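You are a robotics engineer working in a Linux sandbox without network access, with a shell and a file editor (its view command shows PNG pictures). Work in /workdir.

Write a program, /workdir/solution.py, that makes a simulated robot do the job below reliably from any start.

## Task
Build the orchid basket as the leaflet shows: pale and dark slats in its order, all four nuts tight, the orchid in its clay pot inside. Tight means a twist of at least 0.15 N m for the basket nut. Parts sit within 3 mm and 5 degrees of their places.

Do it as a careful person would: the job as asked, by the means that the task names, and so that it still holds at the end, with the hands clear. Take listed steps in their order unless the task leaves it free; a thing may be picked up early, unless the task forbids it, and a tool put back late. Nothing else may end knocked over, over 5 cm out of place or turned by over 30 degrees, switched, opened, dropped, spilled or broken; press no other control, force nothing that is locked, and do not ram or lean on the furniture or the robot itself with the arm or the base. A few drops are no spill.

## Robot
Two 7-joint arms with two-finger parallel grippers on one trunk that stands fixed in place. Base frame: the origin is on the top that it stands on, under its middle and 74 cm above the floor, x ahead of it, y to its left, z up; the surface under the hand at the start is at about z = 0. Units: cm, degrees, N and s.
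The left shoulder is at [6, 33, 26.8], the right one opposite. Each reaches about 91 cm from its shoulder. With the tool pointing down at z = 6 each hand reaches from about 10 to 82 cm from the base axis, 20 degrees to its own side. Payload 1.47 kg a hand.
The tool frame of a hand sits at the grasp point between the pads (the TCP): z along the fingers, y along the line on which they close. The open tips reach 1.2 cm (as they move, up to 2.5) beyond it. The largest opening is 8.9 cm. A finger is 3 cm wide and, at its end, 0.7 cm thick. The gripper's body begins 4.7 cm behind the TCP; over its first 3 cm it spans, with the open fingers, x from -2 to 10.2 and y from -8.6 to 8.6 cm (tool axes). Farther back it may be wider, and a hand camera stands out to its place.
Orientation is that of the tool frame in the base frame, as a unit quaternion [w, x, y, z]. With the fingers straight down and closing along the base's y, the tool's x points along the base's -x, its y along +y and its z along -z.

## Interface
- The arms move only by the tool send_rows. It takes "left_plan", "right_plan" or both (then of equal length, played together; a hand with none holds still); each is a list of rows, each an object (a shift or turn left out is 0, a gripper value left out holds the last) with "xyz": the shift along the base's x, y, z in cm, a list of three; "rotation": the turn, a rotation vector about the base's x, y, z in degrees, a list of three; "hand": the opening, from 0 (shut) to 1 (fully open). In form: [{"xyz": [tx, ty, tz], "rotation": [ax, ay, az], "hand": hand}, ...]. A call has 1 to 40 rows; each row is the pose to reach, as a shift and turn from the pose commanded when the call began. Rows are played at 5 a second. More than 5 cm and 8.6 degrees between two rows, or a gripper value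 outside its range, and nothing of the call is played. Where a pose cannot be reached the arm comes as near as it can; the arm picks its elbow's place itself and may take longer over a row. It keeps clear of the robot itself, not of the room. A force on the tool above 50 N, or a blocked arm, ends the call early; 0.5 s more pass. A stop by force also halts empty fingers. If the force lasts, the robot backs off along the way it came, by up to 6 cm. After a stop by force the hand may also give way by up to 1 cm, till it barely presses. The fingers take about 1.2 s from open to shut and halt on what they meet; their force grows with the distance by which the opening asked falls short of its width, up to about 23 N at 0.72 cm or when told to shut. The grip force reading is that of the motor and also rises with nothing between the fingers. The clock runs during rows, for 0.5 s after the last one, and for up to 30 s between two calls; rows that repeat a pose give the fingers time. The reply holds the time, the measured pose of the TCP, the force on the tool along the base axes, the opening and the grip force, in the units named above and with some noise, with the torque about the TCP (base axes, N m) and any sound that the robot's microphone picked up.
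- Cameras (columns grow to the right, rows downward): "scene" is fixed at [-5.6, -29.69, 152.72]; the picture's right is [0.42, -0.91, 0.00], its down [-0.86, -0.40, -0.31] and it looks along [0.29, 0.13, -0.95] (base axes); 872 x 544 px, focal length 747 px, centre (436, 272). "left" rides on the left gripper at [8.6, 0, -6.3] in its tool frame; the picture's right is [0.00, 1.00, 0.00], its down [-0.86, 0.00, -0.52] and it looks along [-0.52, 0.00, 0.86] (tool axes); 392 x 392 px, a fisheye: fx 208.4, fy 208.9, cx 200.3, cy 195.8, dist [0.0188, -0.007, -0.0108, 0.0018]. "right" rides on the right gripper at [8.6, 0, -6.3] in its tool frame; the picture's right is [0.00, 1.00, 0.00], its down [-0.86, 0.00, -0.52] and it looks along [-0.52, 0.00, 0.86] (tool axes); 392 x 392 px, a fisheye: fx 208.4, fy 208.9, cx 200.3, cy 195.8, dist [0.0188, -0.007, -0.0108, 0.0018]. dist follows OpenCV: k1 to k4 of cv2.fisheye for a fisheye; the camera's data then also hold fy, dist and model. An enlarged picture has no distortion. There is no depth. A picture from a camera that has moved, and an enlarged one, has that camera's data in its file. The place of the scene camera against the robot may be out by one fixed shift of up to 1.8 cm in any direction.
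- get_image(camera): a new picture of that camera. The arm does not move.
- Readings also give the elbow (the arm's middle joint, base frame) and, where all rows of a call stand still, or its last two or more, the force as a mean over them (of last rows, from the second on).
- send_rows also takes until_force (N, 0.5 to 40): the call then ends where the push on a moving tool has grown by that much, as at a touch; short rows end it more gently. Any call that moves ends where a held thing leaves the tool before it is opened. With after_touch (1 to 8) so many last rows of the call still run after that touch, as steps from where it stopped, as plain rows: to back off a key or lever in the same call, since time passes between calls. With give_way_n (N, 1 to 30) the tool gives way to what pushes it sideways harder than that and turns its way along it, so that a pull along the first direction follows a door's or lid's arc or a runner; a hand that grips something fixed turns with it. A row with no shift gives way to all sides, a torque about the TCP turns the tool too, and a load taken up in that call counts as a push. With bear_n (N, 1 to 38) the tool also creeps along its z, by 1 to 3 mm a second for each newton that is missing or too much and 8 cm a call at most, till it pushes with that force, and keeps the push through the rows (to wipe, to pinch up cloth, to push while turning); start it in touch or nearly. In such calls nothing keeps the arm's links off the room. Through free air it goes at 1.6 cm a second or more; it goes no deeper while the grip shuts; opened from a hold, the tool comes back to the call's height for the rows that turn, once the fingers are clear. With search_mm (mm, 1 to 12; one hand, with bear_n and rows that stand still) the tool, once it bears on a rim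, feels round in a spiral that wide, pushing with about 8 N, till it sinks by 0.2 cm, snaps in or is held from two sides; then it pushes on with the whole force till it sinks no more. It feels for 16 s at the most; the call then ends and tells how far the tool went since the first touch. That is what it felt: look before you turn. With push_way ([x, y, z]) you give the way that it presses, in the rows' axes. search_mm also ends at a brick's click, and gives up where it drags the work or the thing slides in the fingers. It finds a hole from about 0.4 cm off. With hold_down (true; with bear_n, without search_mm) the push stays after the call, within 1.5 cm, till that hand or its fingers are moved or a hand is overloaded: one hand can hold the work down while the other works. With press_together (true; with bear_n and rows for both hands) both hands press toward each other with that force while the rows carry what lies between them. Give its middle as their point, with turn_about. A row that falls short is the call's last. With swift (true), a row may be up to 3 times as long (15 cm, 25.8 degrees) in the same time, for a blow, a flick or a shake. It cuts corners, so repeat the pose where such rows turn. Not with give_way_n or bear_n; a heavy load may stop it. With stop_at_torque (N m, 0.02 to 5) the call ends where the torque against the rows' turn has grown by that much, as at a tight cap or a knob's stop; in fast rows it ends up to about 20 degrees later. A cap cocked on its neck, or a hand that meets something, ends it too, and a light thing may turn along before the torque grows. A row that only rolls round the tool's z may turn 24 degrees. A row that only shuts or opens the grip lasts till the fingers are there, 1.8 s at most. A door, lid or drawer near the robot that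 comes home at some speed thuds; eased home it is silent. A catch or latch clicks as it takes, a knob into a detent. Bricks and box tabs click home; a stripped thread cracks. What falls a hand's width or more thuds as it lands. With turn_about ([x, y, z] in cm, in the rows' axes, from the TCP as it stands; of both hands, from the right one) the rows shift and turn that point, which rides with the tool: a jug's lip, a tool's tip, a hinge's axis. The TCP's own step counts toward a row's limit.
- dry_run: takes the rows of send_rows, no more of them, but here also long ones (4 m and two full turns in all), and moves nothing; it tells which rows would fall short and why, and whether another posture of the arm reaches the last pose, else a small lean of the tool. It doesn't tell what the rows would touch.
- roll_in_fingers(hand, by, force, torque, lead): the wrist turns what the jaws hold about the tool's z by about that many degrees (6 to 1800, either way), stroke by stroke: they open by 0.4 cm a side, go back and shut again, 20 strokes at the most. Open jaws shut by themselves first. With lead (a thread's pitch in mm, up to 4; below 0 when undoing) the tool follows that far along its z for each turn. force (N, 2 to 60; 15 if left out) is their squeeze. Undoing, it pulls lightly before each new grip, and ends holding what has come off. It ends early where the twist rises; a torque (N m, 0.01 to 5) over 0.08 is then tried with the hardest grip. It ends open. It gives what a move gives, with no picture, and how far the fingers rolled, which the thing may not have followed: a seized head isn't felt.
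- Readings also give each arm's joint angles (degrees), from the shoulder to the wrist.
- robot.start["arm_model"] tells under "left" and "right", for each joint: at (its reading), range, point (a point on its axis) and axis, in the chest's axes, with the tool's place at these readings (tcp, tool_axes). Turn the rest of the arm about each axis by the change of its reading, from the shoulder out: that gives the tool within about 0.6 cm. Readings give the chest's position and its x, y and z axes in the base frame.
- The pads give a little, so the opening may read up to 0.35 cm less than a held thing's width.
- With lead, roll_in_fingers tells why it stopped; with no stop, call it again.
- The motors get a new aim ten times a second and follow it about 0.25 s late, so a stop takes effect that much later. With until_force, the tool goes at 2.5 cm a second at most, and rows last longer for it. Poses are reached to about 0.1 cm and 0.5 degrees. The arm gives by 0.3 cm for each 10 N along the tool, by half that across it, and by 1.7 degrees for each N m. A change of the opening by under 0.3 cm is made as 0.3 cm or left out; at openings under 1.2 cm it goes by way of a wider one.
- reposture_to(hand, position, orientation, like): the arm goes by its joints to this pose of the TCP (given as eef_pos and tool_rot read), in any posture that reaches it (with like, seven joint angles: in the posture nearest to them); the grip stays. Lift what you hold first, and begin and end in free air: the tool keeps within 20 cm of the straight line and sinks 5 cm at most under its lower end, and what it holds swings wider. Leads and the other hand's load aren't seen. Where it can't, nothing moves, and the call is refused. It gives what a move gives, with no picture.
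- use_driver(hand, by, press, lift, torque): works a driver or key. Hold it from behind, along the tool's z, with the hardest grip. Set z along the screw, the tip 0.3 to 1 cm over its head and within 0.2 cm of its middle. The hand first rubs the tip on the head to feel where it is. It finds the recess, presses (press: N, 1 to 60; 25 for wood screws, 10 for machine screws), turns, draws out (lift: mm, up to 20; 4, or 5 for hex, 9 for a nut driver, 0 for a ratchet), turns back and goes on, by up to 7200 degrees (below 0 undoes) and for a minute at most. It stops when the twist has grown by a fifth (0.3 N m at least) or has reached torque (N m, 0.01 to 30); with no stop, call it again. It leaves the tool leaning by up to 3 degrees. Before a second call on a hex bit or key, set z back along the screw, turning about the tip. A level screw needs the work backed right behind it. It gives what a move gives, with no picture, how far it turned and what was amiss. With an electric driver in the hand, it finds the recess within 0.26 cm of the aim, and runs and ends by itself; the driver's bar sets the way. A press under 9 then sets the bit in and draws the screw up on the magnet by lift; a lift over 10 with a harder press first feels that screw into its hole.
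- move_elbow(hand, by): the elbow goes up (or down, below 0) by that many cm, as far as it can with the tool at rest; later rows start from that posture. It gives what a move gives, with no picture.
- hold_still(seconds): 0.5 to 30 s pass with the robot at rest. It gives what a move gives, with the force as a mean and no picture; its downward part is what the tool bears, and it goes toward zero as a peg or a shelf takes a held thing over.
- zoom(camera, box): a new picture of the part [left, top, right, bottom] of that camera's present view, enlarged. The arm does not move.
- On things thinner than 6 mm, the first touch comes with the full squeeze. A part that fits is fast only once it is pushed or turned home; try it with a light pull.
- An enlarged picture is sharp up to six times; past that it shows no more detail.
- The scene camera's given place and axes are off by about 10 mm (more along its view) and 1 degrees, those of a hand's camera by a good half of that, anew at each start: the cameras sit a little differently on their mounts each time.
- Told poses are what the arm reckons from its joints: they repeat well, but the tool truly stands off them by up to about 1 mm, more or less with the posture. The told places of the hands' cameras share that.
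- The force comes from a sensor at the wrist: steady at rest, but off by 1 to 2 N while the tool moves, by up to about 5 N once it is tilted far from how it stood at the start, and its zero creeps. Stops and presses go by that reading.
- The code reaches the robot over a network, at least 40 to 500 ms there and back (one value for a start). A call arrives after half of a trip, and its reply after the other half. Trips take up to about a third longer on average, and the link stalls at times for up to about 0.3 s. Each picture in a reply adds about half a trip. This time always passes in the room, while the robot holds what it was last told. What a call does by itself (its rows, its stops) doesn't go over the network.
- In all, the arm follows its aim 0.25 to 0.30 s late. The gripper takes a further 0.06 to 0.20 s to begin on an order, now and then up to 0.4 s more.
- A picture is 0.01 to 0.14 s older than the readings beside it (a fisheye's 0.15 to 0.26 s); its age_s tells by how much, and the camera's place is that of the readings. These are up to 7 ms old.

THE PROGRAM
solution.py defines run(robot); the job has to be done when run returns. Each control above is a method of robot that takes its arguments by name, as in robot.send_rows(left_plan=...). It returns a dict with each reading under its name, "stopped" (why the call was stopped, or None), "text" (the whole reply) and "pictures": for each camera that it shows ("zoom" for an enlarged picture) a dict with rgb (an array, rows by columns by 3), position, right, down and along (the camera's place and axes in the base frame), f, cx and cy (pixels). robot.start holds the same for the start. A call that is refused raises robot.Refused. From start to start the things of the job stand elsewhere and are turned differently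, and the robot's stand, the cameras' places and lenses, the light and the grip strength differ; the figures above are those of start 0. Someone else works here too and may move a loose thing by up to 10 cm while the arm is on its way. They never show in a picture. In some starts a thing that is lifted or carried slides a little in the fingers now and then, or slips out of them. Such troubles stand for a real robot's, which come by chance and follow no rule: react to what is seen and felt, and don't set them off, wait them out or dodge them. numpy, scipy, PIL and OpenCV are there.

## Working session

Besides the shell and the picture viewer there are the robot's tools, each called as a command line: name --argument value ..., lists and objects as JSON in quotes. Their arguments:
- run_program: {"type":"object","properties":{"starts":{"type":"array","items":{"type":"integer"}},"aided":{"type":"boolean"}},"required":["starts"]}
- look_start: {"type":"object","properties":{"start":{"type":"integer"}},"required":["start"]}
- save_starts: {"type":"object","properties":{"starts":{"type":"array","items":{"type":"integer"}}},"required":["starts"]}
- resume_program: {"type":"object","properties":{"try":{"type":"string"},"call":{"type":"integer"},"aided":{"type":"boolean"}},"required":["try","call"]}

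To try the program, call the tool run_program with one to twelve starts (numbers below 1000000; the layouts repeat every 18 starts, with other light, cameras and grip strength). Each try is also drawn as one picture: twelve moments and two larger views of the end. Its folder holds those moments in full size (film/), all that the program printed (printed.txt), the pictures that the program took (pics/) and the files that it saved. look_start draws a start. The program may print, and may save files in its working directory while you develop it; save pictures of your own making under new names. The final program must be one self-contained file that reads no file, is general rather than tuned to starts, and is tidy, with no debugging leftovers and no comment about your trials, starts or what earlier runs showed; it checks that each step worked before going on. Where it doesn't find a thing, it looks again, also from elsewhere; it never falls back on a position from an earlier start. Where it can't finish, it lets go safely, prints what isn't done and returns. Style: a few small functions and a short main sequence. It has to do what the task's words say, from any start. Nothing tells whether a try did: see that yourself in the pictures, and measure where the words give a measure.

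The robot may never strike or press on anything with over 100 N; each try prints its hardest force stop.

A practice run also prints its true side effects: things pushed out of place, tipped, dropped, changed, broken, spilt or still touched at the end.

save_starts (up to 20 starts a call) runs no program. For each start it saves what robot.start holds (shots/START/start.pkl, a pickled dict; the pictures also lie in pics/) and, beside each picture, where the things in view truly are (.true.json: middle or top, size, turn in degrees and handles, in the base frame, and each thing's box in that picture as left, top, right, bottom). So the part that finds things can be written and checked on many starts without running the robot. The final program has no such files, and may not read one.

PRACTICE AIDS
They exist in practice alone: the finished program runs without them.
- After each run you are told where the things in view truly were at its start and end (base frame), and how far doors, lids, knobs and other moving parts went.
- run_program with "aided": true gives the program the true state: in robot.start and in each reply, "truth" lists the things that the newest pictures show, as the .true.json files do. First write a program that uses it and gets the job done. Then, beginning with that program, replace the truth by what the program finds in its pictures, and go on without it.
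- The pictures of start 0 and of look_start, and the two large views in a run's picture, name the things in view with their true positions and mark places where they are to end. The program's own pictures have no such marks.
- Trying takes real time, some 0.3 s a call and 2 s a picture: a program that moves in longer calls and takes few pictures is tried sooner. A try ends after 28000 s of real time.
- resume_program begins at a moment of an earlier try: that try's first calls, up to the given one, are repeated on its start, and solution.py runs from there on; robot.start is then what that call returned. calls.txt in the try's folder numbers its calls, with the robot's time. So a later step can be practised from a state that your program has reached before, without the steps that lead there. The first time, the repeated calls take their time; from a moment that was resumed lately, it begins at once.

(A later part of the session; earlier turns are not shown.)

```bash
cd /workdir && cat src/h_steps.py
```

```text
# ---------------------------------------------------------------- the steps of the leaflet

def assemble(hands, goals, insert, is_in_place):
    """Fetches a part and inserts it, until a look shows it in its place."""
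    for _ in range(4):
        errand = hands.fetch(goals)
        for attempt in range(4):
            if errand.held and is_fit_to_use(errand.hold, errand.thing.kind):
                insert(hands, errand, attempt)
                errand.arm.move(errand.arm.pose.at(errand.grasp.travel), 3.0)
        if errand.held:
            hands.table.missed.append((errand.arm, hands.pose_for(errand)))
            hands.put_down(errand, errand.thing)
        elif is_in_place(hands, errand):
            return errand
    raise Failed(f"the {goals[0].kind} part does not go into its place")


def study_floor(hands):
    if hands.table.basket is None:
        raise Failed("the basket's floor is not to be seen")
    basket = hands.table.basket
    arm = hands.use(min(hands.arms, key=lambda arm: abs(gap(arm.shoulder, basket.place) - 40)))
    azimuth = bearing(basket.place - arm.shoulder)
    view = hands.locate_basket(arm, Pose(at_height(basket.place, TRAVEL), azimuth + wrap(basket.yaw - azimuth, 90)))
    hands.table.basket = along_grain(view, hands.table.basket)


def lower_pot(hands, errand, attempt):
    arm = errand.arm
    hands.locate_basket(arm, hands.pose_for(errand).at(errand.grasp.travel))
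    seat = hands.pose_for(errand)
    above = hands.pose_for(errand, FLOOR_TOP + 1.5)
    if errand.held and arm.swing(seat.at(errand.grasp.travel)) and arm.feel(above) and arm.settle(above):
        arm.feel(seat.at(seat.place[2] - 0.6), step=0.25)
        note("   pot seated", arm.pose.place - seat.place)
        if arm.is_at(seat, 0.3):
            arm.grip(errand.grasp.opening)


def pot_is_seated(hands, errand):
    pots = Plan(hands.locate_basket(errand.arm, hands.pose_for(errand).at(TRAVEL))).pots(FLOOR_TOP)
    note("   pot is at", [(pot.place - hands.table.basket.place, pot.score) for pot in pots])
    return any(gap(pot.place, hands.table.basket.place) < 0.7 for pot in pots)


def thread_slat(hands, errand, attempt):
    arm, inward = errand.arm, np.sign(errand.goal.local(np.zeros(2))[1])
    if hands.aim(errand, ROD_OFFSET, 1.9 * inward):
        arm.move(hands.pose_for(errand, ROD_TOP + 1.7))
        if arm.settle(hands.pose_for(errand, ROD_TOP + 0.7)):
            seat = hands.pose_for(errand).place[2]
            for force in (4.0, 6.0, 8.0):
                arm.feel(arm.pose.at(max(seat - 0.5, LOWEST)), force=force)
                note("   low", arm.pose.place[2], "foot", arm.pose.place[2] - errand.hold.place[2], "seat", seat, arm.read("force"), arm.read("wrist_torque"))
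                if arm.pose.place[2] < max(seat, LOWEST) + 0.45:
                    break
            if arm.pose.place[2] < max(seat, LOWEST) + 0.45:
                arm.grip(SLAT_WIDTH + 0.6)


def slat_is_laid(hands, errand):
    errand.arm.swing(hands.pose_for(errand).at(TRAVEL))
    view, goal = errand.arm.look(), hands.table.basket.locate(errand.goal)
    top = grid(goal.place, 4.5, 0.6, 0.3, goal.place[2] + SLAT_HEIGHT, goal.yaw)
    note("   laid", view.sample(top, colour_classes(view.rgb)[goal.kind]).mean())
    return view.sample(top, colour_classes(view.rgb)[goal.kind]).mean() > 0.7


def screw_nut(hands, errand, attempt):
    arm = errand.arm
    if hands.aim(errand, 0.0, 0.0) and arm.settle(hands.pose_for(errand, ROD_TOP + 0.3)):
        started = hands.pose_for(errand, ROD_TOP - 0.45).place[2]
        arm.feel(hands.pose_for(errand, ROD_TOP - 0.9), step=0.2)
        note("   nut foot", arm.pose.place[2] - errand.hold.place[2], arm.read("force"))
        if errand.held and arm.pose.place[2] > started:
            arm.play([{}] * 10, bear_n=8, search_mm=4)
            note("   searched", arm.pose.place[2] - errand.hold.place[2], arm.read("force"))
        if errand.held and arm.pose.place[2] < started and tighten(arm):
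            hands.table.capped.append(tuple(errand.goal.place[:2]))


def tighten(arm):
    """Runs a started nut down until it is tight; one that binds early is taken off again."""
    total, stops = 0.0, 0
    for _ in range(12):
        rolled, stop = arm.roll(360.0)
        total += rolled
        stops = stops * (rolled < 90) + 1 if "torque asked" in (stop or "") else 0
        if stop:
            note("   rolled", rolled, total, stop, arm.pose.place, arm.width)
        if stops == 2:
            break
    if stops == 2 and total < 1080:
        arm.roll(-total - 360.0)
    return stops == 2 and total >= 1080


def nut_is_tight(hands, errand):
    corner = tuple(errand.goal.place[:2])
    view = hands.locate_basket(errand.arm, hands.pose_for(errand).at(TRAVEL))
    note("   nut seen", fit_rods(view, hands.table.basket, [corner], [corner]).score)
    return corner in hands.table.capped


def lower_orchid(hands, errand, attempt):
    arm, over = errand.arm, hands.pose_for(errand).at(errand.grasp.travel)
    hands.locate_basket(arm, over, 11.0 * np.sign(Thing("", over.place, over.yaw).local(arm.shoulder)[1]))
    seat, above = hands.pose_for(errand), hands.pose_for(errand, FLOOR_TOP + POT_HEIGHT + 1.0)
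    if errand.held and arm.swing(seat.at(errand.grasp.travel)) and arm.feel(above) and arm.settle(above):
        arm.feel(seat.at(seat.place[2] - 0.2))
        note("   orchid seated", arm.pose.place - seat.place, arm.read("force"), arm.read("wrist_torque"), arm.read("joint angles"))
        if arm.pose.place[2] < seat.place[2] + 2.0:
            arm.grip(errand.grasp.opening)


def orchid_stands(hands, errand):
    goal = hands.table.basket.locate(errand.goal)
    orchid = measure(errand.arm.look(), goal)
    note("   orchid is at", orchid and (orchid.place - goal.place, wrap(orchid.yaw - goal.yaw)))
    return orchid is not None and gap(orchid.place, goal.place) < 1.0


def turn_orchid(hands, errand):
    """True if the orchid in its pot is turned as it should be; otherwise turns it by its cane."""
    arm, goal = errand.arm, hands.table.basket.locate(errand.goal)
    orchid = measure(arm.look(), goal)
    if orchid is None or abs(wrap(orchid.yaw - goal.yaw)) < 2.5:
        return orchid is not None
    pose = orchid.hand(errand.hold)
    note("   turning the orchid", wrap(orchid.yaw - goal.yaw))
    if arm.settle(pose.drawn_to(pose.place[2] + HOVER)) and arm.land(pose):
        arm.grip(errand.grasp.squeeze)
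        arm.move(replace(orchid, yaw=goal.yaw).hand(errand.hold), 0.2, rest=2)
        arm.grip(errand.grasp.opening)
    arm.rise(errand.grasp.travel)
    return False


def seat_pot(hands):
    assemble(hands, Thing("pot", FLOOR_TOP * UP, 0.0, 0.0).turned(), lower_pot, pot_is_seated)


def lay_slats(hands, layer):
    for goal in slat_places(layer):
        note("layer", layer, goal.place)
        assemble(hands, goal.turned(), thread_slat, slat_is_laid)
        hands.table.laid.append(goal)


def fit_nut(hands, corner):
    """Prefers the turns of the hand in which its camera has room to swing with the strokes."""
    note("layer nut", corner)
    basket, grasp = hands.table.basket, GRASPS["nut"]
    obstacles = hands.table.obstacles([basket])
    goals = Thing("nut", at_height(corner, STACK_TOP)).turned()
    for goal in goals:
        poses = [basket.locate(goal).hand(Pose(grasp.height * UP, turn)) for turn in range(-90, 91, 30)]
        goal.score = 8 * ramp(min(clearance(pose, grasp.opening, obstacles) for pose in poses), 2.0, -2.0)
    assemble(hands, goals, screw_nut, nut_is_tight)


def plant_orchid(hands):
    """The flowers go along the top slats, to the left as in the leaflet."""
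    goals = [Thing("orchid", (FLOOR_TOP + POT_BOTTOM) * UP, yaw, 5.0 * (heading(hands.table.basket.yaw + yaw)[1] < 0))
             for yaw in (0.0, 180.0)]
    errand = assemble(hands, goals, lower_orchid, orchid_stands)
    for _ in range(3):
        if turn_orchid(hands, errand):
            return
    raise Failed("the orchid does not stay turned along the top slats")


def run(robot):
    hands = Hands(robot)
    DEV['hands'] = hands
    try:
        hands.survey()
        report(hands)
        for arm in hands.arms:
            hands.calibrate(arm)
        study_floor(hands)
        seat_pot(hands)
        for layer in range(len(LAYERS)):
            lay_slats(hands, layer)
        for corner in CORNERS:
            fit_nut(hands, corner)
        plant_orchid(hands)
        note("ALL DONE")
    except (Failed, robot.Refused) as trouble:
        note("Not done:", trouble)
    hands.let_go()
    dump(hands)
```

```bash
cd /workdir && cat src/c_find.py
```

```text
# ---------------------------------------------------------------- finding things

def fit_silhouette(view, shade, guesses):
    """The guess at a pot or a nut that, moved a little, best covers a map of its colour; its score is the overlap."""
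    size = np.ptp(round_body(guesses[0])[..., 2])
    step, best = size / 40, replace(guesses[0], score=0.0)
    points = grid(best.place, 80 * step, 80 * step, step, size / 2)
    seen = view.sample(points, shade.astype(np.float32))
    for guess in guesses:
        shape = np.zeros((111, 111), np.float32)
        rims = view.shadow(round_body(guess), size / 2)
        middle = rims.mean((0, 1))
        for piece in rims:
            cv2.fillConvexPoly(shape, cv2.convexHull(np.round((piece - middle)[:, 1::-1] / step + 55).astype(np.int32)), 1)
        common = cv2.matchTemplate(seen, shape, cv2.TM_CCORR)
        nearby = cv2.matchTemplate(seen, cv2.dilate(shape, np.ones((15, 15))), cv2.TM_CCORR)
        overlap = common / (shape.sum() + nearby - common)
        if overlap.max() > best.score:
            cell = np.unravel_index(overlap.argmax(), overlap.shape)
            best = replace(guess, place=guess.place + at_height(points[55:, 55:][cell] - middle, 0), score=overlap.max())
    return best


def turn_to_flowers(view, orchid):
    """The orchid, turned the way its flowers point; its score is how well they show."""
    turned = [replace(orchid, yaw=yaw) for yaw in np.arange(0.0, 360, 1)]
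    spikes = np.array([[turn.point(*flower) for flower in FLOWERS] for turn in turned]) + orchid.place[2] * UP
    blur = 0.5 * view.focal[0] / np.linalg.norm(spikes[0, 0] - view.eye)
    match = view.sample(spikes, cv2.GaussianBlur(colour_classes(view.rgb)["flower"], (0, 0), blur)).mean(1)
    return replace(turned[match.argmax()], score=match.max())


class Plan:
    """Material maps of one hand picture, seen from straight above."""

    STEP = 0.25

    def __init__(self, view, reach=32.0):
        self.view = view
        self.reach = reach
        self.middle = view.eye + 8 * heading(bearing(view.axes[:, 2]))
        rows, columns = np.indices(view.rgb.shape[:2])
        seen = np.hypot(columns - view.centre[0], rows - view.centre[1]) < 1.0 * view.focal[0]
        seen &= rows < view.centre[1] + 0.14 * view.focal[1]
        self.classes = {name: (image * seen).astype(np.float32) for name, image in colour_classes(view.rgb).items()}
        self.classes["seen"] = seen.astype(np.float32)
        self.hidden = []

    def points(self, z):
        return grid(self.middle, self.reach, self.reach, self.STEP, z)

    def map(self, name, z):
        image = self.view.sample(self.points(z), self.classes[name])
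        for corners in self.hidden:
            cells = (self.view.shadow(corners, z)[:, 1::-1] - self.middle[1::-1] + self.reach) / self.STEP
            cv2.fillConvexPoly(image, cv2.convexHull(np.round(cells).astype(np.int32)), 0)
        return image

    def mean(self, image, along, across, yaw=0.0):
        """Mean of a map over a turned rectangle, given by its two ranges, round each cell."""
        offsets = grid((0, 0), 10, 10, self.STEP, 0)
        u, v = Thing("", np.zeros(2), yaw).local(offsets)
        weight = np.ones(u.shape)
        for value, (low, high) in ((u, along), (v, across)):
            weight *= ramp(np.minimum(value - low, high - value), -self.STEP / 2, self.STEP / 2)
        return cv2.filter2D(image, -1, (weight / weight.sum()).astype(np.float32), borderType=cv2.BORDER_CONSTANT)

    def ring(self, image, inner, outer):
        radius = gap(grid((0, 0), outer, outer, self.STEP, 0), (0, 0))
        weight = ((radius >= inner) & (radius <= outer)).astype(np.float32)
        return cv2.filter2D(image, -1, weight / weight.sum(), borderType=cv2.BORDER_CONSTANT)

    def peaks(self, kind, score, least, apart, yaws=None):
        points, found = self.points(0), []
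        score = np.where(points[..., 0] > 5, score, 0)
        while score.max() > least:
            cell = np.unravel_index(score.argmax(), score.shape)
            found.append(Thing(kind, points[cell], 0.0 if yaws is None else yaws[cell], score[cell]))
            along, across = found[-1].local(points)
            score[(abs(along) < apart[0]) & (abs(across) < apart[1])] = 0
        return found

    def best_turn(self, kind, score_at, yaws, least, apart):
        scores = np.array([score_at(yaw) for yaw in yaws])
        return self.peaks(kind, scores.max(0), least, apart, yaws[scores.argmax(0)])

    def slats(self, kind, least=0.62):
        own, table = self.map(kind, 0.9), self.map("table", 0.9)

        def score_at(yaw):
            halves = [self.mean(own, along, (-0.7, 0.7), yaw) for along in ((-7.5, 0), (0, 7.5))]
            flanks = [self.mean(table, (-7.5, 7.5), across, yaw) for across in ((-2.3, -1.5), (1.5, 2.3))]
            ends = [self.mean(own, along, (-0.7, 0.7), yaw) for along in ((-9.5, -8), (8, 9.5))]
            return np.minimum(*halves) * (0.4 + 0.3 * sum(flanks)) * (1 - 0.3 * sum(ends))

        return self.best_turn(kind, score_at, np.arange(0.0, 180, 4), least, (9, 1.8))

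    def nuts(self):
        score = self.ring(self.map("brass", 1.4), 0.4, 1.0) * self.ring(self.map("table", 1.4), 1.9, 2.6)
        return self.peaks("nut", score, 0.5, (2, 2))

    def pots(self, foot=0.0):
        rim, belly = self.map("clay", foot + POT_HEIGHT), self.map("clay", foot + 3)
        score = self.ring(rim, 0, 2.7) * self.ring(1 - rim, 3.1, 4.0).clip(0) ** 0.5 * self.ring(belly, 0, 2.0)
        return self.peaks("pot", score, 0.5, (6, 6))[:1]

    def floors(self):
        wood, table = self.map("wood", FLOOR_TOP), self.map("table", FLOOR_TOP)

        def score_at(yaw):
            sides = [self.mean(table, (8.2, 9.8), (-6, 6), yaw + turn) for turn in (0, 90, 180, 270)]
            return self.mean(wood, (-7, 7), (-7, 7), yaw) ** 3 * sum(sides) / 4

        return self.best_turn("basket", score_at, np.arange(0.0, 90, 5), 0.45, (16, 16))[:1]

    def orchids(self):
        stand = self.ring(self.map("black", STAND_TOP), 2.4, 3.4) * self.ring(self.map("table", STAND_TOP), 3.9, 4.9)
        stands = self.peaks("orchid", stand, 0.12, (7, 7))
        orchids = [turn_to_flowers(self.view, replace(stand, place=stand.place + STAND_TOP * UP)) for stand in stands]
        return [orchid for orchid in orchids if orchid.score > 0.1][:1]

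    def leaflet_edge(self):
        score = self.mean(self.map("paper", 0), (0.3, 1.3), (-3, 3)) * self.mean(self.map("table", 0), (-1.3, -0.3), (-3, 3))
        return [thing.place for thing in self.peaks("leaflet", score, 0.7, (5, 3)) if thing.place[0] > 30]

    def table_span(self):
        """The values of y at which the table's top is seen."""
        return self.points(0)[0, (self.map("table", 0) > 0.9).sum(0) * self.STEP > 15, 1]

    def covers(self, thing):
        """Whether a thing would have shown well in this picture."""
        corners = thing.box(4.0, 0)[None]
        return gap(thing.place, self.middle) < 0.5 * self.view.eye[2] and self.view.sample(corners, self.classes["seen"]).all()
```

```bash
cd /workdir && cat src/d_fit.py
```

```text
# ---------------------------------------------------------------- measuring things

def find_edges(view, points, outward, reach):
    """The first clear change of colour along each outward direction, and how strong it is."""
    steps = np.linspace(-reach, reach, 41)
    profiles = view.sample(points[:, None] + outward[:, None] * steps[:, None])
    slope = np.linalg.norm(np.gradient(cv2.GaussianBlur(profiles, (9, 1), 1.6), axis=1), axis=2)
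    inner = slope[:, 1:-1]
    peak = (inner >= slope[:, :-2]) & (inner > slope[:, 2:]) & (inner > 0.6 * inner.max(1, keepdims=True))
    rows, at = np.arange(len(points)), peak.argmax(1) + 1
    before, top, after = (slope[rows, at + k] for k in (-1, 0, 1))
    nudge = np.clip(0.5 * (before - after) / (before - 2 * top + after - 1e-6), -0.5, 0.5)
    shift = steps[at] + nudge * (steps[1] - steps[0])
    return points + outward * shift[:, None], top * peak.any(1)


def fit_outline(view, outline, start, spread, reaches):
    """Fits outline(values) -> (points, outward directions) to the picture's edges.

    Returns the values and the share of the outline that lies on an edge.
    """
    values = start = np.array(start, float)
    for reach in reaches:
        points, outward = outline(values)
        edges, strength = find_edges(view, points, outward, reach)
        seen = view.pixel(edges)
        normal = (view.pixel(edges + 0.01 * np.cross(UP, outward)) - seen)[:, ::-1] * [1, -1]
        normal /= ((view.pixel(edges + outward * 0.01) - seen) * normal).sum(1, keepdims=True) / 0.01
        weight = np.minimum(strength / (np.median(strength) + 1e-6), 1)

        def misses(trial):
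            return ((view.pixel(outline(trial)[0]) - seen) * normal).sum(1)

        values = least_squares(lambda trial: np.r_[misses(trial) * weight / (0.12 * reach), (trial - start) / spread],
                               values, loss="cauchy", x_scale=spread).x
    return values, np.mean((abs(misses(values)) < 0.07) & (weight > 0.3))


def fit_circle(view, middle, radius, reaches, hole=False):
    """The middle of a level circle, and the share of it that was seen."""
    spokes = heading(np.arange(0.0, 360, 12))

    def outline(values):
        return at_height(values, middle[2]) + values[2] * spokes, -spokes if hole else spokes

    values, share = fit_outline(view, outline, [*middle[:2], radius], [1, 1, 0.02], reaches)
    return at_height(values, middle[2]), share


def find_hole(view, near, radius, search):
    """The middle of a dark hole in a lighter level face, or None."""
    step = 0.05
    points = grid(near, search + 1, search + 1, step, near[2])
    light = cv2.GaussianBlur(view.sample(points)[..., 0], (0, 0), 0.25 * radius / step)
    round_it = np.round(heading(np.arange(0.0, 360, 45))[:, :2] * (radius + 0.28) / step).astype(int)
    face = np.min([np.roll(light, shift, (0, 1)) for shift in round_it], axis=0)
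    depth = (face - cv2.GaussianBlur(light, (0, 0), 0.3 * radius / step)) / (face + 20) * (gap(points, near) < search)
    if depth.max() < 0.12:
        return None
    middle, share = fit_circle(view, points[np.unravel_index(depth.argmax(), depth.shape)], radius, (0.25, 0.2), True)
    return middle if share > 0.35 else None


def slat_holes(view, slat, search=0.8):
    return [find_hole(view, slat.point(along, 0, slat.place[2] + SLAT_HEIGHT), SLAT_HOLE, search) for along in (-ROD_OFFSET, ROD_OFFSET)]


def measure_slat(view, slat):
    """From its holes, which seem too far apart where it lies on top of others."""
    for foot, slack in ((0.0, 0.3), (0.9, 1.0)):
        holes = slat_holes(view, replace(slat, place=at_height(slat.place, foot)), 0.5 + slack)
        if all(hole is not None for hole in holes) and abs(gap(*holes) - 2 * ROD_OFFSET) < slack:
            return replace(slat, place=at_height(sum(holes) / 2, foot), yaw=bearing(holes[1] - holes[0]))
    return None


def measure_nut(view, nut):
    """The hole tells the place, and the height at which the rim is centred on it tells which way up the nut is."""
    hole = find_hole(view, nut.place + NUT_HEIGHT * UP, NUT_HOLE, 0.9)
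    for kind, z in () if hole is None else (("nut", NUT_HEIGHT), ("nut on its head", NUT_HEIGHT - NUT_COLLAR)):
        middle, share = fit_circle(view, at_height(hole, z), NUT_RADIUS, (0.25, 0.2))
        note("   nut", kind, gap(middle, hole), share)
        if share > 0.55 and gap(middle, hole) < 0.12:
            return replace(nut, kind=kind, place=at_height(hole, 0))
    return None


def measure_pot(view, pot):
    middle, share = fit_circle(view, pot.place + POT_HEIGHT * UP, POT_RADIUS, (0.8, 0.5, 0.3, 0.2))
    note("   measure", middle, share)
    return replace(pot, place=middle - POT_HEIGHT * UP) if share > 0.45 else None


def measure_orchid(view, orchid):
    """From the light top of its cane and from its flowers."""
    step = 0.05
    points = grid(orchid.place, 2.5, 2.5, step, orchid.place[2] + CANE_TOP)
    shade = view.sample(points, colour_classes(view.rgb)["cane"])
    spot = cv2.GaussianBlur(shade, (0, 0), 0.2 / step) - cv2.GaussianBlur(shade, (0, 0), 0.6 / step)
    orchid = turn_to_flowers(view, replace(orchid, place=points[np.unravel_index(spot.argmax(), spot.shape)] - CANE_TOP * UP))
    note("   cane", spot.max(), orchid)
    return orchid if min(spot.max(), orchid.score) > 0.1 else None


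def as_it_lies(view, thing):
    """A pot or a nut as it was found or, if a picture from above says so, on its side."""
    if thing.kind == "nut" and measure_nut(view, thing):
        return thing
    classes = colour_classes(view.rgb)
    shade = classes["clay"] if thing.kind == "pot" else 1 - classes["table"]
    standing, lying = fit_silhouette(view, shade, [thing]), replace(thing, kind=f"{thing.kind} on its side")
    for turns in (18, 36, 72):
        lying = fit_silhouette(view, shade, lying.turned(turns))
    note("   lies", standing.score, lying.score, lying.place - thing.place, wrap(lying.yaw))
    return lying if lying.score > max(0.65, standing.score if thing.kind == "pot" else 0) else thing


def measure(view, thing):
    """Exactly where a part is, from a close picture; None if it doesn't show."""
    return {"nut": measure_nut, "pot": measure_pot, "orchid": measure_orchid}.get(thing.kind, measure_slat)(view, thing)


def find_rods(view, basket, capped, search):
    """The basket's place roughly, from the nearest pattern of bare metal tips and of nuts on the capped rods."""
    step, classes, blobs = 0.1, colour_classes(view.rgb), []
    for name, z, size in (("steel", ROD_TOP - 0.5, 0.2), ("brass", STACK_TOP + NUT_HEIGHT - 0.2, 0.6)):
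        metal = view.sample(grid(basket.place, search + 10, search + 10, step, z), classes[name])
        blobs.append(np.clip(cv2.GaussianBlur(metal, (0, 0), size / step) - cv2.GaussianBlur(metal, (0, 0), 3 * size / step), 0, 0.6))
    places, best = grid(basket.place, search, search, step, 0), replace(basket, score=-1)
    away = 0.005 * gap(places, basket.place)
    for turn in np.arange(-25.0, 25.1, 1):
        frame = Thing("", np.zeros(2), basket.yaw + turn)
        score = -0.002 * abs(turn) - away
        for corner in CORNERS:
            i, j = np.round((frame.point(*corner, 0)[:2] + 10) / step).astype(int)
            score += blobs[corner in capped][i:i + len(places), j:j + len(places)] / len(CORNERS)
        if score.max() > best.score:
            best = Thing("basket", places[np.unravel_index(score.argmax(), score.shape)], frame.yaw, score.max())
    return best


def rod_outline(view, rod, capped):
    """Points on the outline of a rod's tip, or of the nut on it, and the direction from which each is sought."""
    if capped:
        spokes = heading(np.arange(0.0, 360, 18))
        return at_height(rod, STACK_TOP + NUT_HEIGHT) + NUT_RADIUS * spokes, spokes
    face = heading(bearing(rod - view.eye) + np.arange(0.0, 360, 30))
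    sides = heading(bearing(rod - view.eye) + np.repeat([-90.0, 90.0], 4))
    flank = np.tile(np.linspace(STACK_TOP + 0.1, ROD_TOP - 0.7, 4), 2)[:, None] * UP
    return rod + np.r_[ROD_FACE * face + ROD_TOP * UP, ROD_RADIUS * sides + flank], np.r_[face, -sides]


def fit_rods(view, basket, corners, capped):
    """The basket's place from the outlines of these rods' tips; its score is the share that was seen."""

    def outline(values):
        frame = Thing("basket", values[:2], values[2])
        parts = [rod_outline(view, frame.point(*corner, 0), corner in capped) for corner in corners]
        return [np.concatenate(column) for column in zip(*parts)]

    values, share = fit_outline(view, outline, [*basket.place[:2], basket.yaw], [1, 1, 2], (0.3, 0.2, 0.15))
    return Thing("basket", at_height(values, 0), values[2], share)


def along_grain(view, basket):
    """The bare floor, turned so that its heading follows the grain of its wood."""
    shade = np.log(view.sample(grid(basket.place, 7, 7, 0.1, FLOOR_TOP, basket.yaw)).sum(2) + 20)
    shade = cv2.GaussianBlur(shade, (0, 0), 2)
    along, across = (np.abs(np.median(np.diff(shade, axis=axis), axis=1 - axis)).mean() for axis in (0, 1))
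    note("grain", along * 1000, across * 1000, basket.yaw)
    return replace(basket, yaw=basket.yaw + (90 if along > across else 0))


def top_edges(kind):
    """Points on the edges of a slat's or a nut's top, in its own frame, and the outward direction at each."""
    along, across, spokes = heading(0.0), heading(90.0), heading(np.arange(0.0, 360, 24))
    if kind == "nut":
        return np.r_[NUT_RADIUS * spokes, NUT_HOLE * spokes] + NUT_HEIGHT * UP, np.r_[spokes, -spokes]
    side, end = np.linspace(-7.5, 7.5, 21)[:, None] * along, np.linspace(-0.7, 0.7, 5)[:, None] * across
    parts = [(sign * ROD_OFFSET * along + SLAT_HOLE * spokes, -spokes) for sign in (1, -1)]
    parts += [(side + sign * SLAT_WIDTH / 2 * across, [sign * across] * len(side)) for sign in (1, -1)]
    parts += [(end + sign * SLAT_LENGTH / 2 * along, [sign * along] * len(end)) for sign in (1, -1)]
    points, outward = (np.concatenate(column) for column in zip(*parts))
    return points + SLAT_HEIGHT * UP, outward


def find_hold(view, hand, hold, kind):
    """Roughly how a part sits in the fingers, where it may have slid or tipped."""
    points, outward = top_edges(kind)
    log = cv2.GaussianBlur(np.log(view.rgb + 20), (0, 0), 0.8)
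    slopes = np.dstack([np.linalg.norm(np.gradient(log, axis=axis), axis=2) for axis in (0, 1)])
    slopes /= slopes + 0.05
    slides = np.array(list(product(np.arange(-2.5, 2.51, 0.1), [0], np.arange(-0.8, 0.81, 0.1))))
    trials = []
    for tip in np.arange(-15.0, 15.1, 1):
        seen = view.sample(carried(hand, replace(hold, lean=hold.lean + tip), points - slides[:, None]), slopes)
        match = (seen * abs(outward[:, :2])).sum(2).mean(1) - 0.03 * abs(slides[:, 2]) - 0.002 * abs(tip)
        trials.append((match.max(), tip, match.argmax()))
    _, tip, slide = max(trials)
    return Pose(hold.place + slides[slide], hold.yaw, hold.lean + tip)


def fit_hold(view, hand, hold, kind, turns):
    """Exactly how a part sits in the fingers, and the share of its outline that was seen.

    turns tells by how many degrees the yaw and the lean of the given hold may be out.
    """
    points, outward = top_edges(kind)
    inside = (abs(view.pixel(carried(hand, hold, points)) / len(view.rgb) - 0.5) < 0.46).all(1)
    points, outward = points[inside], outward[inside]

    def outline(values):
        on, beside = carried(hand, Pose(values[:3], *values[3:]), np.array([points, points + outward]))
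        return on, beside - on

    values, share = fit_outline(view, outline, [*hold.place, hold.yaw, hold.lean], [0.3, 0.3, 0.3, *turns], (0.2, 0.15, 0.15))
    return Pose(values[:3], *values[3:]), share


def fit_mount(views):
    """How a hand camera really sits, from the slats' holes as seen from several poses."""
    marks, sightings = [], []
    for number, view in enumerate(views):
        plan = Plan(view, 22.0)
        for slat in plan.slats("pale") + plan.slats("dark"):
            for hole in slat_holes(view, slat):
                if hole is None or gap(hole, view.eye) > 1.3 * view.eye[2]:
                    continue
                known = [k for k, mark in enumerate(marks) if gap(mark, hole) < 2.0]
                marks += [] if known else [hole]
                sightings.append((number, known[0] if known else len(marks) - 1, *view.pixel(hole)))
    if len(sightings) - len(marks) < 10:
        return None
    sightings = np.array(sightings)
    numbers, which = sightings[:, :2].T.astype(int)

    def misses(values):
        places = np.c_[values[6:].reshape(-1, 2), np.full(len(marks), SLAT_HEIGHT)]
        pixels = np.array([View(view.picture, values[:6]).pixel(places) for view in views])
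        return np.r_[(pixels[numbers, which] - sightings[:, 2:]).ravel() / 0.4, values[:6]]

    start = np.r_[np.zeros(6), np.array(marks)[:, :2].ravel()]
    fit = least_squares(misses, least_squares(misses, start, loss="soft_l1").x, loss="cauchy")
    note("mount", fit.x[:6], len(sightings), len(marks), np.median(abs(fit.fun)) * 0.4)
    return fit.x[:6] if np.median(abs(fit.fun)) < 1.2 else None
```

```bash
cd /workdir && cat dev.py mk.sh ed.py ld.py tile.py; echo ----; cat t17.py; echo ----; cat t19.py; echo ----; cat t34.py; cp -r src src_old6
```

```text
# ---- dev harness
import pickle, time
np.set_printoptions(precision=2, suppress=True, linewidth=170)
LOG=[]; TM={}; EL=[]; DEV={}; CALLS=[]
TXT=open('notes.txt','w')
def note(*a):
    a=['%4d #%d'%(DEV.get('t',0),DEV['spy'].n),*[('%.2f'%x if isinstance(x,(float,np.floating)) else x) for x in a]]
    print(*a,file=TXT,flush=True)
    if str(a[1]).startswith(('Not','ALL')): print(*a)
class Spy:
    def __init__(s,robot): s.robot=robot; s.start=robot.start; s.Refused=robot.Refused; s.n=0; s.last=dict(robot.start); DEV['spy']=s
    def __getattr__(s,name):
        def f(**kw):
            import inspect; t0=DEV.get('t',0)
            r=getattr(s.robot,name)(**kw); s.n+=1; s.last.update(r); DEV['t']=s.last['t']; EL.append((s.n,*s.last['left_elbow'],*s.last['left_eef_pos'],*s.last['left_joint angles']))
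            TM[name]=TM.get(name,0)+DEV['t']-t0
            CALLS.append(dict(n=s.n,name=name,kw={k:(v if not k.endswith('_plan') else (len(v),v[-1])) for k,v in kw.items()},r={k:v for k,v in r.items() if k not in('pictures','truth','text')}))
            for k,p in r['pictures'].items():
                fr=inspect.stack(0); side=kw['camera']
                if side=='scene': continue
                arm=fr[1].frame.f_locals.get('self'); fr=fr[1:]
                q={a:b for a,b in p.items() if a!='rgb'}
                LOG.append(dict(q,file='%03d_%s.png'%(s.n,k),n=s.n,tag='/'.join(x.function for x in fr[2:4]),side=side,mount=getattr(arm,'mount',None),pos=s.last[side+'_eef_pos'],quat=s.last[side+'_tool_rot'],width=s.last[side+'_grip_width'],truth=r.get('truth'),dev=dict(DEV.get('info',{}))))
            if r['stopped'] and 'as much as was asked' not in r['stopped']: note('STOP',s.n,name,r['stopped'],s.last['left_eef_pos'],s.last['right_eef_pos'])
            if name=='roll_in_fingers' and 'fingers rolled' not in r: note('KEYS',list(r)); r['fingers rolled']=float(r['text'].split('fingers rolled:')[1].split()[0])
            return r
        return f
def save():
    try: scene_zoom(DEV['spy'],DEV['hands'].table.basket.place+UP*10,13)
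    except Exception as e: print('no zoom',e)
    pickle.dump(LOG,open('log.pkl','wb')); pickle.dump(EL,open('el.pkl','wb')); pickle.dump(CALLS,open('calls.pkl','wb')); TXT.close()
    h=DEV.get('hands'); print('max elbow y',max(e[2] for e in EL),'side',h and h.table.sides[1],'cpu',round(time.process_time()),{k:round(v) for k,v in TM.items()})
def show(a,tag=''):
    p=a.pose; note(tag,'#%d'%DEV['spy'].n,a.side,p.place,'yaw %.1f lean %.1f tw %.0f'%(p.yaw,p.lean,a.twist(p)),'el',a.read('elbow'),'F',a.read('force'),'w',a.width)
def true(name,near):
    T=[t for t in DEV['spy'].last['truth']+DEV['spy'].start['truth'] if name in t['name']]
    t=min(T,key=lambda t:gap(t['centre'],near)); return Thing(name,np.array(t['centre']),t['yaw'])
def scene_zoom(robot,P,half):
    v=View(robot.start['pictures']['scene'],np.zeros(6)) if 'scene' in robot.start['pictures'] else View(robot.get_image(camera='scene')['pictures']['scene'],np.zeros(6))
    q=v.pixel(np.array(P,float)); h=half*v.focal[0]/((np.array(P)-v.eye)@v.axes[:,2])
    return robot.zoom(camera='scene',box=np.clip([q[0]-h*1.6,q[1]-h,q[0]+h*1.6,q[1]+h],0,[872,544,872,544]).tolist())
def nearest_yaw(a,c,y,period=180): az=bearing(c-a.shoulder); return az+wrap(y-az,period)
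_run=globals().get('run')
def run(robot):
    robot=Spy(robot)
    try: (globals().get('main') or _run)(robot)
    finally: save()
def report(h):
    T=h.table; note('survey',{k:len(T.parts(k)) for k in ('pale','dark','nut','pot','orchid')},'sides',np.array(T.sides),'leaflet',np.min(T.leaflet,0)[:2] if T.leaflet else None,np.max(T.leaflet,0)[:2] if T.leaflet else None,'basket',T.basket and (T.basket.place[:2],float(T.basket.yaw)),[(t.kind,t.place[:2],float(t.yaw)) for t in T.things if t.kind in('pot','orchid','nut')])
def dump(h):
    T=h.table; f=lambda t:(t.kind,t.place.tolist(),float(t.yaw),float(t.score))
    S=dict(things=[f(t) for t in T.things],basket=f(T.basket),leaflet=[list(map(float,e)) for e in T.leaflet],sides=list(map(float,T.sides)),laid=len(T.laid),capped=[tuple(map(float,c)) for c in T.capped],mounts=[a.mount.tolist() for a in h.arms])
    open('state.txt','w').write(repr(S))
#!/bin/bash
cat src/[a-z]_*.py dev.py $1 > solution.py; python3 -m py_compile solution.py
def sub(f,a,b):
    import glob
    f=glob.glob('/workdir/src/%s_*.py'%f)[0] if len(f)==1 else f
    s=open(f).read(); assert s.count(a)==1,(f,a,s.count(a)); open(f,'w').write(s.replace(a,b))
import glob,pickle,cv2,numpy as np
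def lib():
    g={}; exec(''.join(open(f).read() for f in sorted(glob.glob('src/*.py'))),g); g['note']=print; return g
def load(run):
    run=glob.glob('runs/%s*'%run)[0]
    L=pickle.load(open(run+'/log.pkl','rb'))
    F=[f for f in sorted(glob.glob(run+'/pics/*.png'),key=lambda f:int(f.split('/')[-1].split('_')[0])) if '/000_' not in f]
    k=0
    for l in L:
        import json
        while k<len(F):
            f=F[k]; k+=1
            j=f[:-3]+'json'
            try: J=json.load(open(j))
            except Exception: continue
            if np.allclose(J['position'],l['position'],atol=.03) and abs(J['f']-l['f'])<.5: break
        l['file']=f; l['rgb']=cv2.imread(f)[...,::-1]
    return L
np.set_printoptions(precision=2, suppress=True, linewidth=170)
def at(L,*ns): return [min(L,key=lambda l:abs(l['n']-n)) for n in ns]
def draw(v,P=None,s=2,crop=None,g=1.0):
    im=cv2.resize((255*(v.rgb[...,::-1]/255)**g).astype(np.uint8),None,fx=s,fy=s,interpolation=cv2.INTER_CUBIC)
    if P is not None:
        for q in v.pixel(P).reshape(-1,2): cv2.circle(im,tuple(np.round((q+.5)*s-.5).astype(int).tolist()),1,(0,0,255),-1)
    if crop: im=im[int(crop[1]*s):int(crop[3]*s),int(crop[0]*s):int(crop[2]*s)]
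    return im
import sys,cv2,numpy as np
def tile(files,out,cols=3,scale=1.0,label=True):
    ims=[]
    for f in files:
        im=cv2.imread(f) if isinstance(f,str) else f
        if scale!=1: im=cv2.resize(im,None,fx=scale,fy=scale,interpolation=cv2.INTER_CUBIC if scale>1 else cv2.INTER_AREA)
        im=im.copy()
        if label and isinstance(f,str): cv2.putText(im,f.split('/')[-1][:-4],(3,12),0,0.4,(0,0,255),1)
        ims.append(im)
    h=max(i.shape[0] for i in ims); w=max(i.shape[1] for i in ims)
    rows=(len(ims)+cols-1)//cols
    M=np.zeros((rows*h,cols*w,3),np.uint8)
    for k,i in enumerate(ims): M[k//cols*h:k//cols*h+i.shape[0],k%cols*w:k%cols*w+i.shape[1]]=i
    cv2.imwrite(out,M)
if __name__=='__main__':
    tile(sys.argv[3:],'v/t.png',int(sys.argv[1]),float(sys.argv[2]))
----
# offline planner test on the true layouts
from ld import *
from tr import truth
import pickle,sys
g=lib(); globals().update(g)
class FR:
    def __init__(s,i): s.start=pickle.load(open(f'shots/{i}/start.pkl','rb')); s.start['pictures']={}
def check(a,p,travel):
    out=[]
    for q in (p,p.drawn_to(travel)):
        j=a.posture(q); P,ax,tcp,_=a.links(j)
        out.append((j[3],P[3][1]+max(8*ax[3][1],0)+5-a.wall if a.side=='left' else -9,np.linalg.norm(tcp-q.place),abs(j[2]),abs(j[6]),j[5]))
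    o=np.max(out,0); return o if o[0]>181 or o[1]>1 or o[2]>.3 or o[3]>25 or o[4]>160 else None
for i in map(int,sys.argv[1:]):
    h=Hands(FR(i)); T=h.table; W=truth(i); T.sides=[-38,84] if i in(7,17) else [-66,57.5] if i==12 else [-74.5,49]; h.arms[0].wall=T.sides[1]-1
    for t in W:
        c=np.array(t['centre']); n=t['name']
        if 'floor' in n: T.basket=Thing('basket',at_height(c,0),t['yaw'])
        elif n=='orchid': T.things.append(Thing('orchid',at_height(c-1.5*heading(t['yaw']+180),.5),t['yaw']+180))
        elif 'pot' in n: T.things.append(Thing('pot',at_height(c,0)))
        else: T.things.append(Thing(n.split()[0],at_height(c,0),t['yaw']))
    seq=[Thing('pot',FLOOR_TOP*UP,0.,0.).turned()]
    for k in range(7):
        for side in(-90,90): yaw=90*(k%2); seq.append(Thing(LAYERS[k],6*heading(yaw+side)+(FLOOR_TOP+1.2*k)*UP,yaw,0.).turned())
    for c in CORNERS: seq.append(Thing('nut',at_height(c,STACK_TOP),0,0.).turned())
    seq.append([Thing('orchid',2.2*UP,y,5.*(heading(T.basket.yaw+y)[1]<0)) for y in(0,180)])
    line=[]
    for goals in seq:
        kind=goals[0].kind; T.laid=[s for k in range(7) for s in slat_places(k)][:max(seq.index(goals)-1,0)]
        if kind=='nut':
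            c=min(h.delivery(a,Pose(3*UP,0),'nut',goals,T.obstacles([T.basket]))[0] for a in h.arms); line.append('n%.0f'%c); continue
        if not T.parts(kind): line.append('-'); continue
        for _ in range(2):
            e=h.plan(T.parts(kind),goals)
            if e is None: line.append('NONE '+kind+str([t.place[:2] for t in T.parts(kind)])); break
            s=e.arm.side[0]+'%.0f'%(e.cost-20*(1-T.urgency(e.thing)))+('/%.0f,%.0f'%(e.hold.place[0],e.hold.lean) if e.hold.lean else '')
            bad=check(e.arm,e.thing.hand(e.hold),e.grasp.travel)
            if bad is not None: s+=' PICK%s%s'%(e.thing.place[:2].round(),bad.round())
            T.things=[t for t in T.things if gap(t.place,e.thing.place)>1]
            if e.goal is not None:
                bad=check(e.arm,h.pose_for(e),e.grasp.travel); line.append(s+('' if bad is None else ' GOAL%s'%bad.round())+(' flip' if e.goal.score else '')); break
            try: T.things.append(next(h.free_spots(e,goals))); line.append(s+'>')
            except StopIteration: line.append(s+' NOSPOT'); break
    print(i,' '.join(line),flush=True)
----
import sys; sys.argv=sys.argv[:1]
exec(open('t17.py').read())
def setup(i):
    h=Hands(FR(i)); T=h.table; W=truth(i); T.sides=[-38,84] if i in(7,17) else [-66,57.5] if i==12 else [-74.5,49]; h.arms[0].wall=T.sides[1]-1
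    for t in W:
        c=np.array(t['centre']); n=t['name']
        if 'floor' in n: T.basket=Thing('basket',at_height(c,0),t['yaw'])
        elif n=='orchid': T.things.append(Thing('orchid',at_height(c-1.5*heading(t['yaw']+180),.5),t['yaw']+180))
        elif 'pot' in n: T.things.append(Thing('pot',at_height(c,0)))
        else: T.things.append(Thing(n.split()[0],at_height(c,0),t['yaw']))
    return h
if __name__=='__main__':
  for i,P in((15,(29.6,-22.7)),(16,(40.3,1.2))):
    h=setup(i); T=h.table; s=min(T.things,key=lambda t:gap(t.place,P)); print(i,T.basket,s,T.basket.local(s.place))
    for stack in(2.9,5.3,7.7,10.1):
        T.stack=stack
        for alone in(0,1):
            ob=T.obstacles([s]+([t for t in T.things if t.kind in LAYERS] if alone else []))
            r=[(round(float(clearance(t.hand(o),3.3,ob)),2),float(round(o.place[0],1)),o.lean,[round(float(T.effort(a,t.hand(o),'pale',ob)),1) for a in h.arms]) for t in s.turned() for o in holds_for('pale')]
            print(stack,alone,sorted(r,key=lambda x:-x[0])[:4])
----
from ld import *
g=lib(); globals().update(g)
import pickle,glob
class FR:
    def __init__(s,i): s.start=pickle.load(open(f'shots/{i}/start.pkl','rb')); s.start['pictures']={}
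def jac(a,q):
    P,A,tcp,tool=a.links(q); P=np.array(P);A=np.array(A)
    return np.r_[np.cross(A,tcp-P).T,A.T]*np.pi/180,tcp,tool
def track(a,q,q1,W=np.ones(7),n=12):
    _,p0,R0=jac(a,q); _,p1,R1=jac(a,q1); rv=Rotation.from_matrix(R1@R0.T).as_rotvec(); q=q.copy()
    for s in list(np.linspace(0,1,n+1)[1:])+[1]:
        J,p,R=jac(a,q); e=np.r_[p0+(p1-p0)*s-p,(Rotation.from_rotvec(rv*s)*Rotation.from_matrix(R0@R.T)).as_rotvec()]
        q+=W*(np.linalg.pinv(J*W)@e)
    return q
if __name__=='__main__':
  D=[]
  for s in (54,55,56,57,58,60,62,66,67,69):
    a=Arm(FR(s%18),'left',{}); C=pickle.load(open(f'runs/024_start{s}/calls.pkl','rb')); last=None
    for c in C:
        r=c['r']
        if 'left_joint angles' not in r: continue
        if last and c['name']=='send_rows' and np.linalg.norm(np.subtract(r['left_eef_pos'],last['left_eef_pos']))>4:
            q0,q1=np.array(last['left_joint angles']),np.array(r['left_joint angles']); q=track(a,q0,q1)
            e=lambda q:a.links(q)[0][3][1]+max(8*a.links(q)[1][3][1],0)+5
            D.append((s,c['n'],e(q0),e(q1),e(q),q0[2],q1[2],q[2],q0[3],q1[3],last['left_eef_pos'][2],r['left_eef_pos'][2]))
        last=r
  D=np.array(D); print(len(D),np.percentile(D[:,3]-D[:,4],[0,1,10,50,90,99,100]),np.percentile(D[:,3]-D[:,2],[0,1,10,50,90,99,100]))
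  print(D[np.argsort(-abs(D[:,3]-D[:,4]))[:15]]); print(D[np.argsort(-(D[:,3]-D[:,2]))[:15]]);print(D[np.argsort(-(D[:,3]))[:25]])
```

```bash
cd /workdir && for s in 54 55 56 57 58 60 61 62 66 67 69 71; do echo == $s; grep " aim " runs/024_start$s/notes.txt | awk '{print}' | python3 -c "
import sys,re
for l in sys.stdin:
    m=re.search(r'aim \[(.*?)\] (\S+) \[(.*?)\] (\S+) (\S+) (\S+) rod \[(.*?)\] (\S+)',l)
    w,n,b=float(m[2]),float(m[6]),float(m[8])
    if min(w,n)<0.7 or b<0.6: print(l.strip()[:150])
"; done
```

```text
== 54
== 55
== 56
== 57
300 #129    aim [-0.09 -0.04  2.76] 0.80 [-0.07 -0.02  2.77] 0.58 0.08 1.00 rod [-0.08  0.12] 0.45
346 #156    aim [ 0.15 -0.04  2.68] 0.67 [ 0.18 -0.02  2.76] 0.01 -0.25 1.00 rod [ 0.01 -0.04] 0.85
== 58
== 60
272 #118    aim [-2.3  -0.08  2.4 ] 0.60 [-2.29 -0.05  2.34] 0.35 -9.78 0.50 rod [-0.02 -0.09] 0.80
282 #126    aim [-2.28 -0.06  2.42] 0.54 [-2.27 -0.03  2.31] 0.43 -9.97 0.43 rod [-0.02 -0.09] 0.80
292 #134    aim [-2.26 -0.06  2.44] 0.51 [-2.24 -0.04  2.31] 0.38 -9.92 0.47 rod [-0.05 -0.07] 0.80
301 #142    aim [-2.25 -0.05  2.41] 0.52 [-2.25 -0.03  2.36] 0.47 -10.59 0.47 rod [-0.03 -0.03] 0.80
460 #225    aim [-0.22 -0.13  2.77] 0.68 [-0.2  -0.11  2.8 ] -0.74 1.24 0.53 rod [ 0.09 -0.1 ] 0.80
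471 #233    aim [-0.19 -0.18  2.73] 0.71 [-0.22 -0.16  2.81] -0.67 0.79 0.53 rod [ 0.13 -0.06] 0.80
482 #241    aim [-0.21 -0.16  2.76] 0.68 [-0.21 -0.15  2.85] -0.62 0.83 0.50 rod [ 0.1  -0.06] 0.90
493 #249    aim [-0.15 -0.15  2.77] 0.66 [-0.16 -0.14  2.86] -0.70 0.93 0.53 rod [ 0.07 -0.06] 1.00
599 #303    aim [-0.26 -0.08  2.13] 0.54 [-0.22 -0.06  2.12] 0.12 -5.19 0.43 rod [-0.03  0.06] 1.00
609 #311    aim [-0.6  -0.04  1.9 ] 0.55 [-0.6  -0.03  1.86] 0.34 -6.08 0.53 rod [-0.04  0.01] 1.00
618 #319    aim [-0.23 -0.02  2.  ] 0.52 [-0.29  0.02  1.64] 0.21 -6.14 0.57 rod [-0.07 -0.11] 1.00
628 #327    aim [-0.28 -0.05  2.11] 0.52 [-0.17 -0.09  2.54] -0.00 -5.19 0.53 rod [-0.01  0.02] 1.00
2073 #814    aim [ 0.08 -0.17  3.31] 0.83 [-0.   -0.14  3.21] 0.00 1.49 0.93 rod [ 0.03 -0.15] 0.50
== 61
815 #429    aim [ 4.2  -0.02  2.57] 0.45 [4.14 0.01 2.46] -0.51 -16.94 0.46 rod [ 0.01 -0.06] 0.85
824 #437    aim [0.1  0.07 2.19] 0.43 [0.4  0.22 2.61] -0.07 -14.48 0.44 rod [-0.   -0.01] 0.85
834 #445    aim [0.39 0.06 2.65] 0.46 [0.34 0.09 2.43] 0.92 -11.77 0.47 rod [-0.02 -0.03] 0.75
843 #453    aim [0.32 0.04 2.47] 0.52 [0.31 0.09 2.44] 1.05 -12.80 0.47 rod [0.01 0.01] 0.80
891 #475    aim [3.97 0.   2.93] 0.38 [4.98 0.03 3.32] 0.05 -26.01 0.64 rod [-0.08  0.07] 0.85
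900 #483    aim [ 4.61 -0.03  3.24] 0.49 [ 5.1  -0.09  3.39] 0.03 -25.32 0.46 rod [-0.04  0.07] 0.85
909 #491    aim [4.76 0.12 3.2 ] 0.52 [5.19 0.21 3.39] 1.84 -26.56 0.57 rod [-0.03  0.09] 0.85
919 #499    aim [ 3.29 -0.02  2.57] 0.51 [3.19 0.02 2.5 ] 0.70 -25.42 0.47 rod [-0.06  0.06] 0.70
== 62
== 66
562 #265    aim [ 1.53 -0.1   2.83] 0.84 [ 1.51 -0.06  2.69] 0.57 0.79 0.97 rod [ 0.1  -0.02] 0.50
999 #497    aim [-0.01 -0.03  2.71] 0.49 [-0.02 -0.05  2.6 ] 1.13 -0.33 0.47 rod [-0.05 -0.01] 0.90
1009 #505    aim [-0.05  0.02  2.61] 0.40 [-0.04  0.07  2.51] 0.34 1.39 0.40 rod [-0.06 -0.03] 0.90
1019 #513    aim [-0.09  0.01  2.5 ] 0.43 [-0.07  0.    2.46] 0.44 0.67 0.47 rod [-0.06  0.02] 0.85
1029 #521    aim [-0.07 -0.05  2.55] 0.48 [-0.05 -0.04  2.5 ] -0.53 1.19 0.43 rod [-0.07  0.02] 0.85
== 67
== 69
== 71
```

```bash
cd /workdir && grep -n "LOST\|not gripped\|not taken\|no plan\|REFUSED\|tipped" runs/024_start*/notes.txt | cut -c1-190
```

```text
runs/024_start54/notes.txt:87: 757 #364    pick dark right [ 34.05 -65.45   2.7 ] yaw 32.79 tw 81.96 hold 0.00 0.00 cost 21.09 w 0.00 True LOST
runs/024_start54/notes.txt:221:2312 #789    pick orchid left [54.53 18.4  18.  ] yaw -62.00 tw -45.26 hold -0.30 0.00 cost 21.69 w 1.01 True LOST
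runs/024_start55/notes.txt:68: 668 #313    pick dark right [ 53.55 -34.11   2.7 ] yaw -74.78 tw -73.45 hold 1.50 0.00 cost 22.53 w 0.00 True LOST
runs/024_start57/notes.txt:18: 257 #107    pick pale right [34.43 -3.95  2.7 ] yaw -8.57 tw -54.21 hold 0.00 0.00 cost 20.70 w 2.88 True LOST
runs/024_start57/notes.txt:106: 978 #513    no plan Thing(kind='pale', place=array([ 63.85, -43.1 ,   0.  ]), yaw=np.float64(352.0), score=np.float32(0.92415273))
runs/024_start58/notes.txt:26: 403 #148    pick pale right [25.73  7.02  2.95] yaw 2.21 tw -61.56 hold -3.22 12.00 cost 30.81 w 0.00 True LOST
runs/024_start58/notes.txt:94:1066 #437 REFUSED left [ 15.15 -17.78  25.  ] 28.64 -12.00 it found no way there; nothing moved
runs/024_start58/notes.txt:97:1066 #439 REFUSED left [ 13.53 -16.47  25.  ] 28.64 -12.00 it found no way there; nothing moved
runs/024_start58/notes.txt:176:2094 #647 REFUSED right [ 10.91 -29.51  25.  ] 28.00 0.78 it found no way there; nothing moved
runs/024_start61/notes.txt:18: 247 #109    not taken Thing(kind='pale', place=array([30.4 , 61.27,  0.  ]), yaw=np.float64(332.0), score=np.float32(0.94412297))
runs/024_start66/notes.txt:54: 527 #247    pick dark right [ 31.97 -23.17   2.95] yaw 2.36 tw -18.37 hold -1.92 12.00 cost 17.03 w 2.93 True LOST
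runs/024_start66/notes.txt:71: 650 #310    pick dark left [42.77 41.89  2.7 ] yaw 2.50 tw -11.10 hold -1.50 0.00 cost 22.56 w 0.00 True LOST
runs/024_start66/notes.txt:72: 655 #313    not taken Thing(kind='dark', place=array([41.39, 19.38,  0.  ]), yaw=np.float64(280.0), score=np.float32(0.6725408))
runs/024_start66/notes.txt:115: 958 #476    not taken Thing(kind='dark', place=array([43.98, 17.91,  0.  ]), yaw=np.float64(104.0), score=np.float32(0.6835408))
runs/024_start66/notes.txt:150:1233 #618    pick nut right [ 41.91 -36.76   3.  ] yaw 0.00 tw 5.98 hold 0.00 0.00 cost 20.57 w 0.00 True LOST
runs/024_start66/notes.txt:184:1759 #706    pick nut right [ 41.89 -36.85   3.  ] yaw -30.00 tw -23.88 hold 0.00 0.00 cost 21.29 w 0.00 True LOST
runs/024_start69/notes.txt:34: 317 #147    not taken Thing(kind='pale', place=array([22.95, 11.76,  0.  ]), yaw=np.float64(12.0), score=np.float32(0.91627747))
runs/024_start69/notes.txt:71: 606 #303    pick dark right [ 32.71 -36.44   2.7 ] yaw 7.37 tw 14.66 hold 0.00 0.00 cost 22.19 w 0.00 True LOST
runs/024_start69/notes.txt:107: 899 #469    pick dark right [ 30.46 -31.57   2.7 ] yaw 1.24 tw -2.16 hold -1.50 0.00 cost 24.26 w 2.89 True LOST
runs/024_start69/notes.txt:108: 918 #477    pick dark right [ 30.49 -31.56   2.7 ] yaw 1.26 tw -2.15 hold -1.50 0.00 cost 30.26 w 2.89 True LOST
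runs/024_start69/notes.txt:158:1514 #610    pick nut right [ 50.9  -23.11   3.  ] yaw 0.00 tw -12.44 hold 0.00 0.00 cost 20.55 w 0.00 True LOST
runs/024_start69/notes.txt:203:2156 #746    pick orchid left [52.39 20.98 18.  ] yaw -79.00 tw -64.49 hold -0.30 0.00 cost 21.52 w 0.97 True LOST
```

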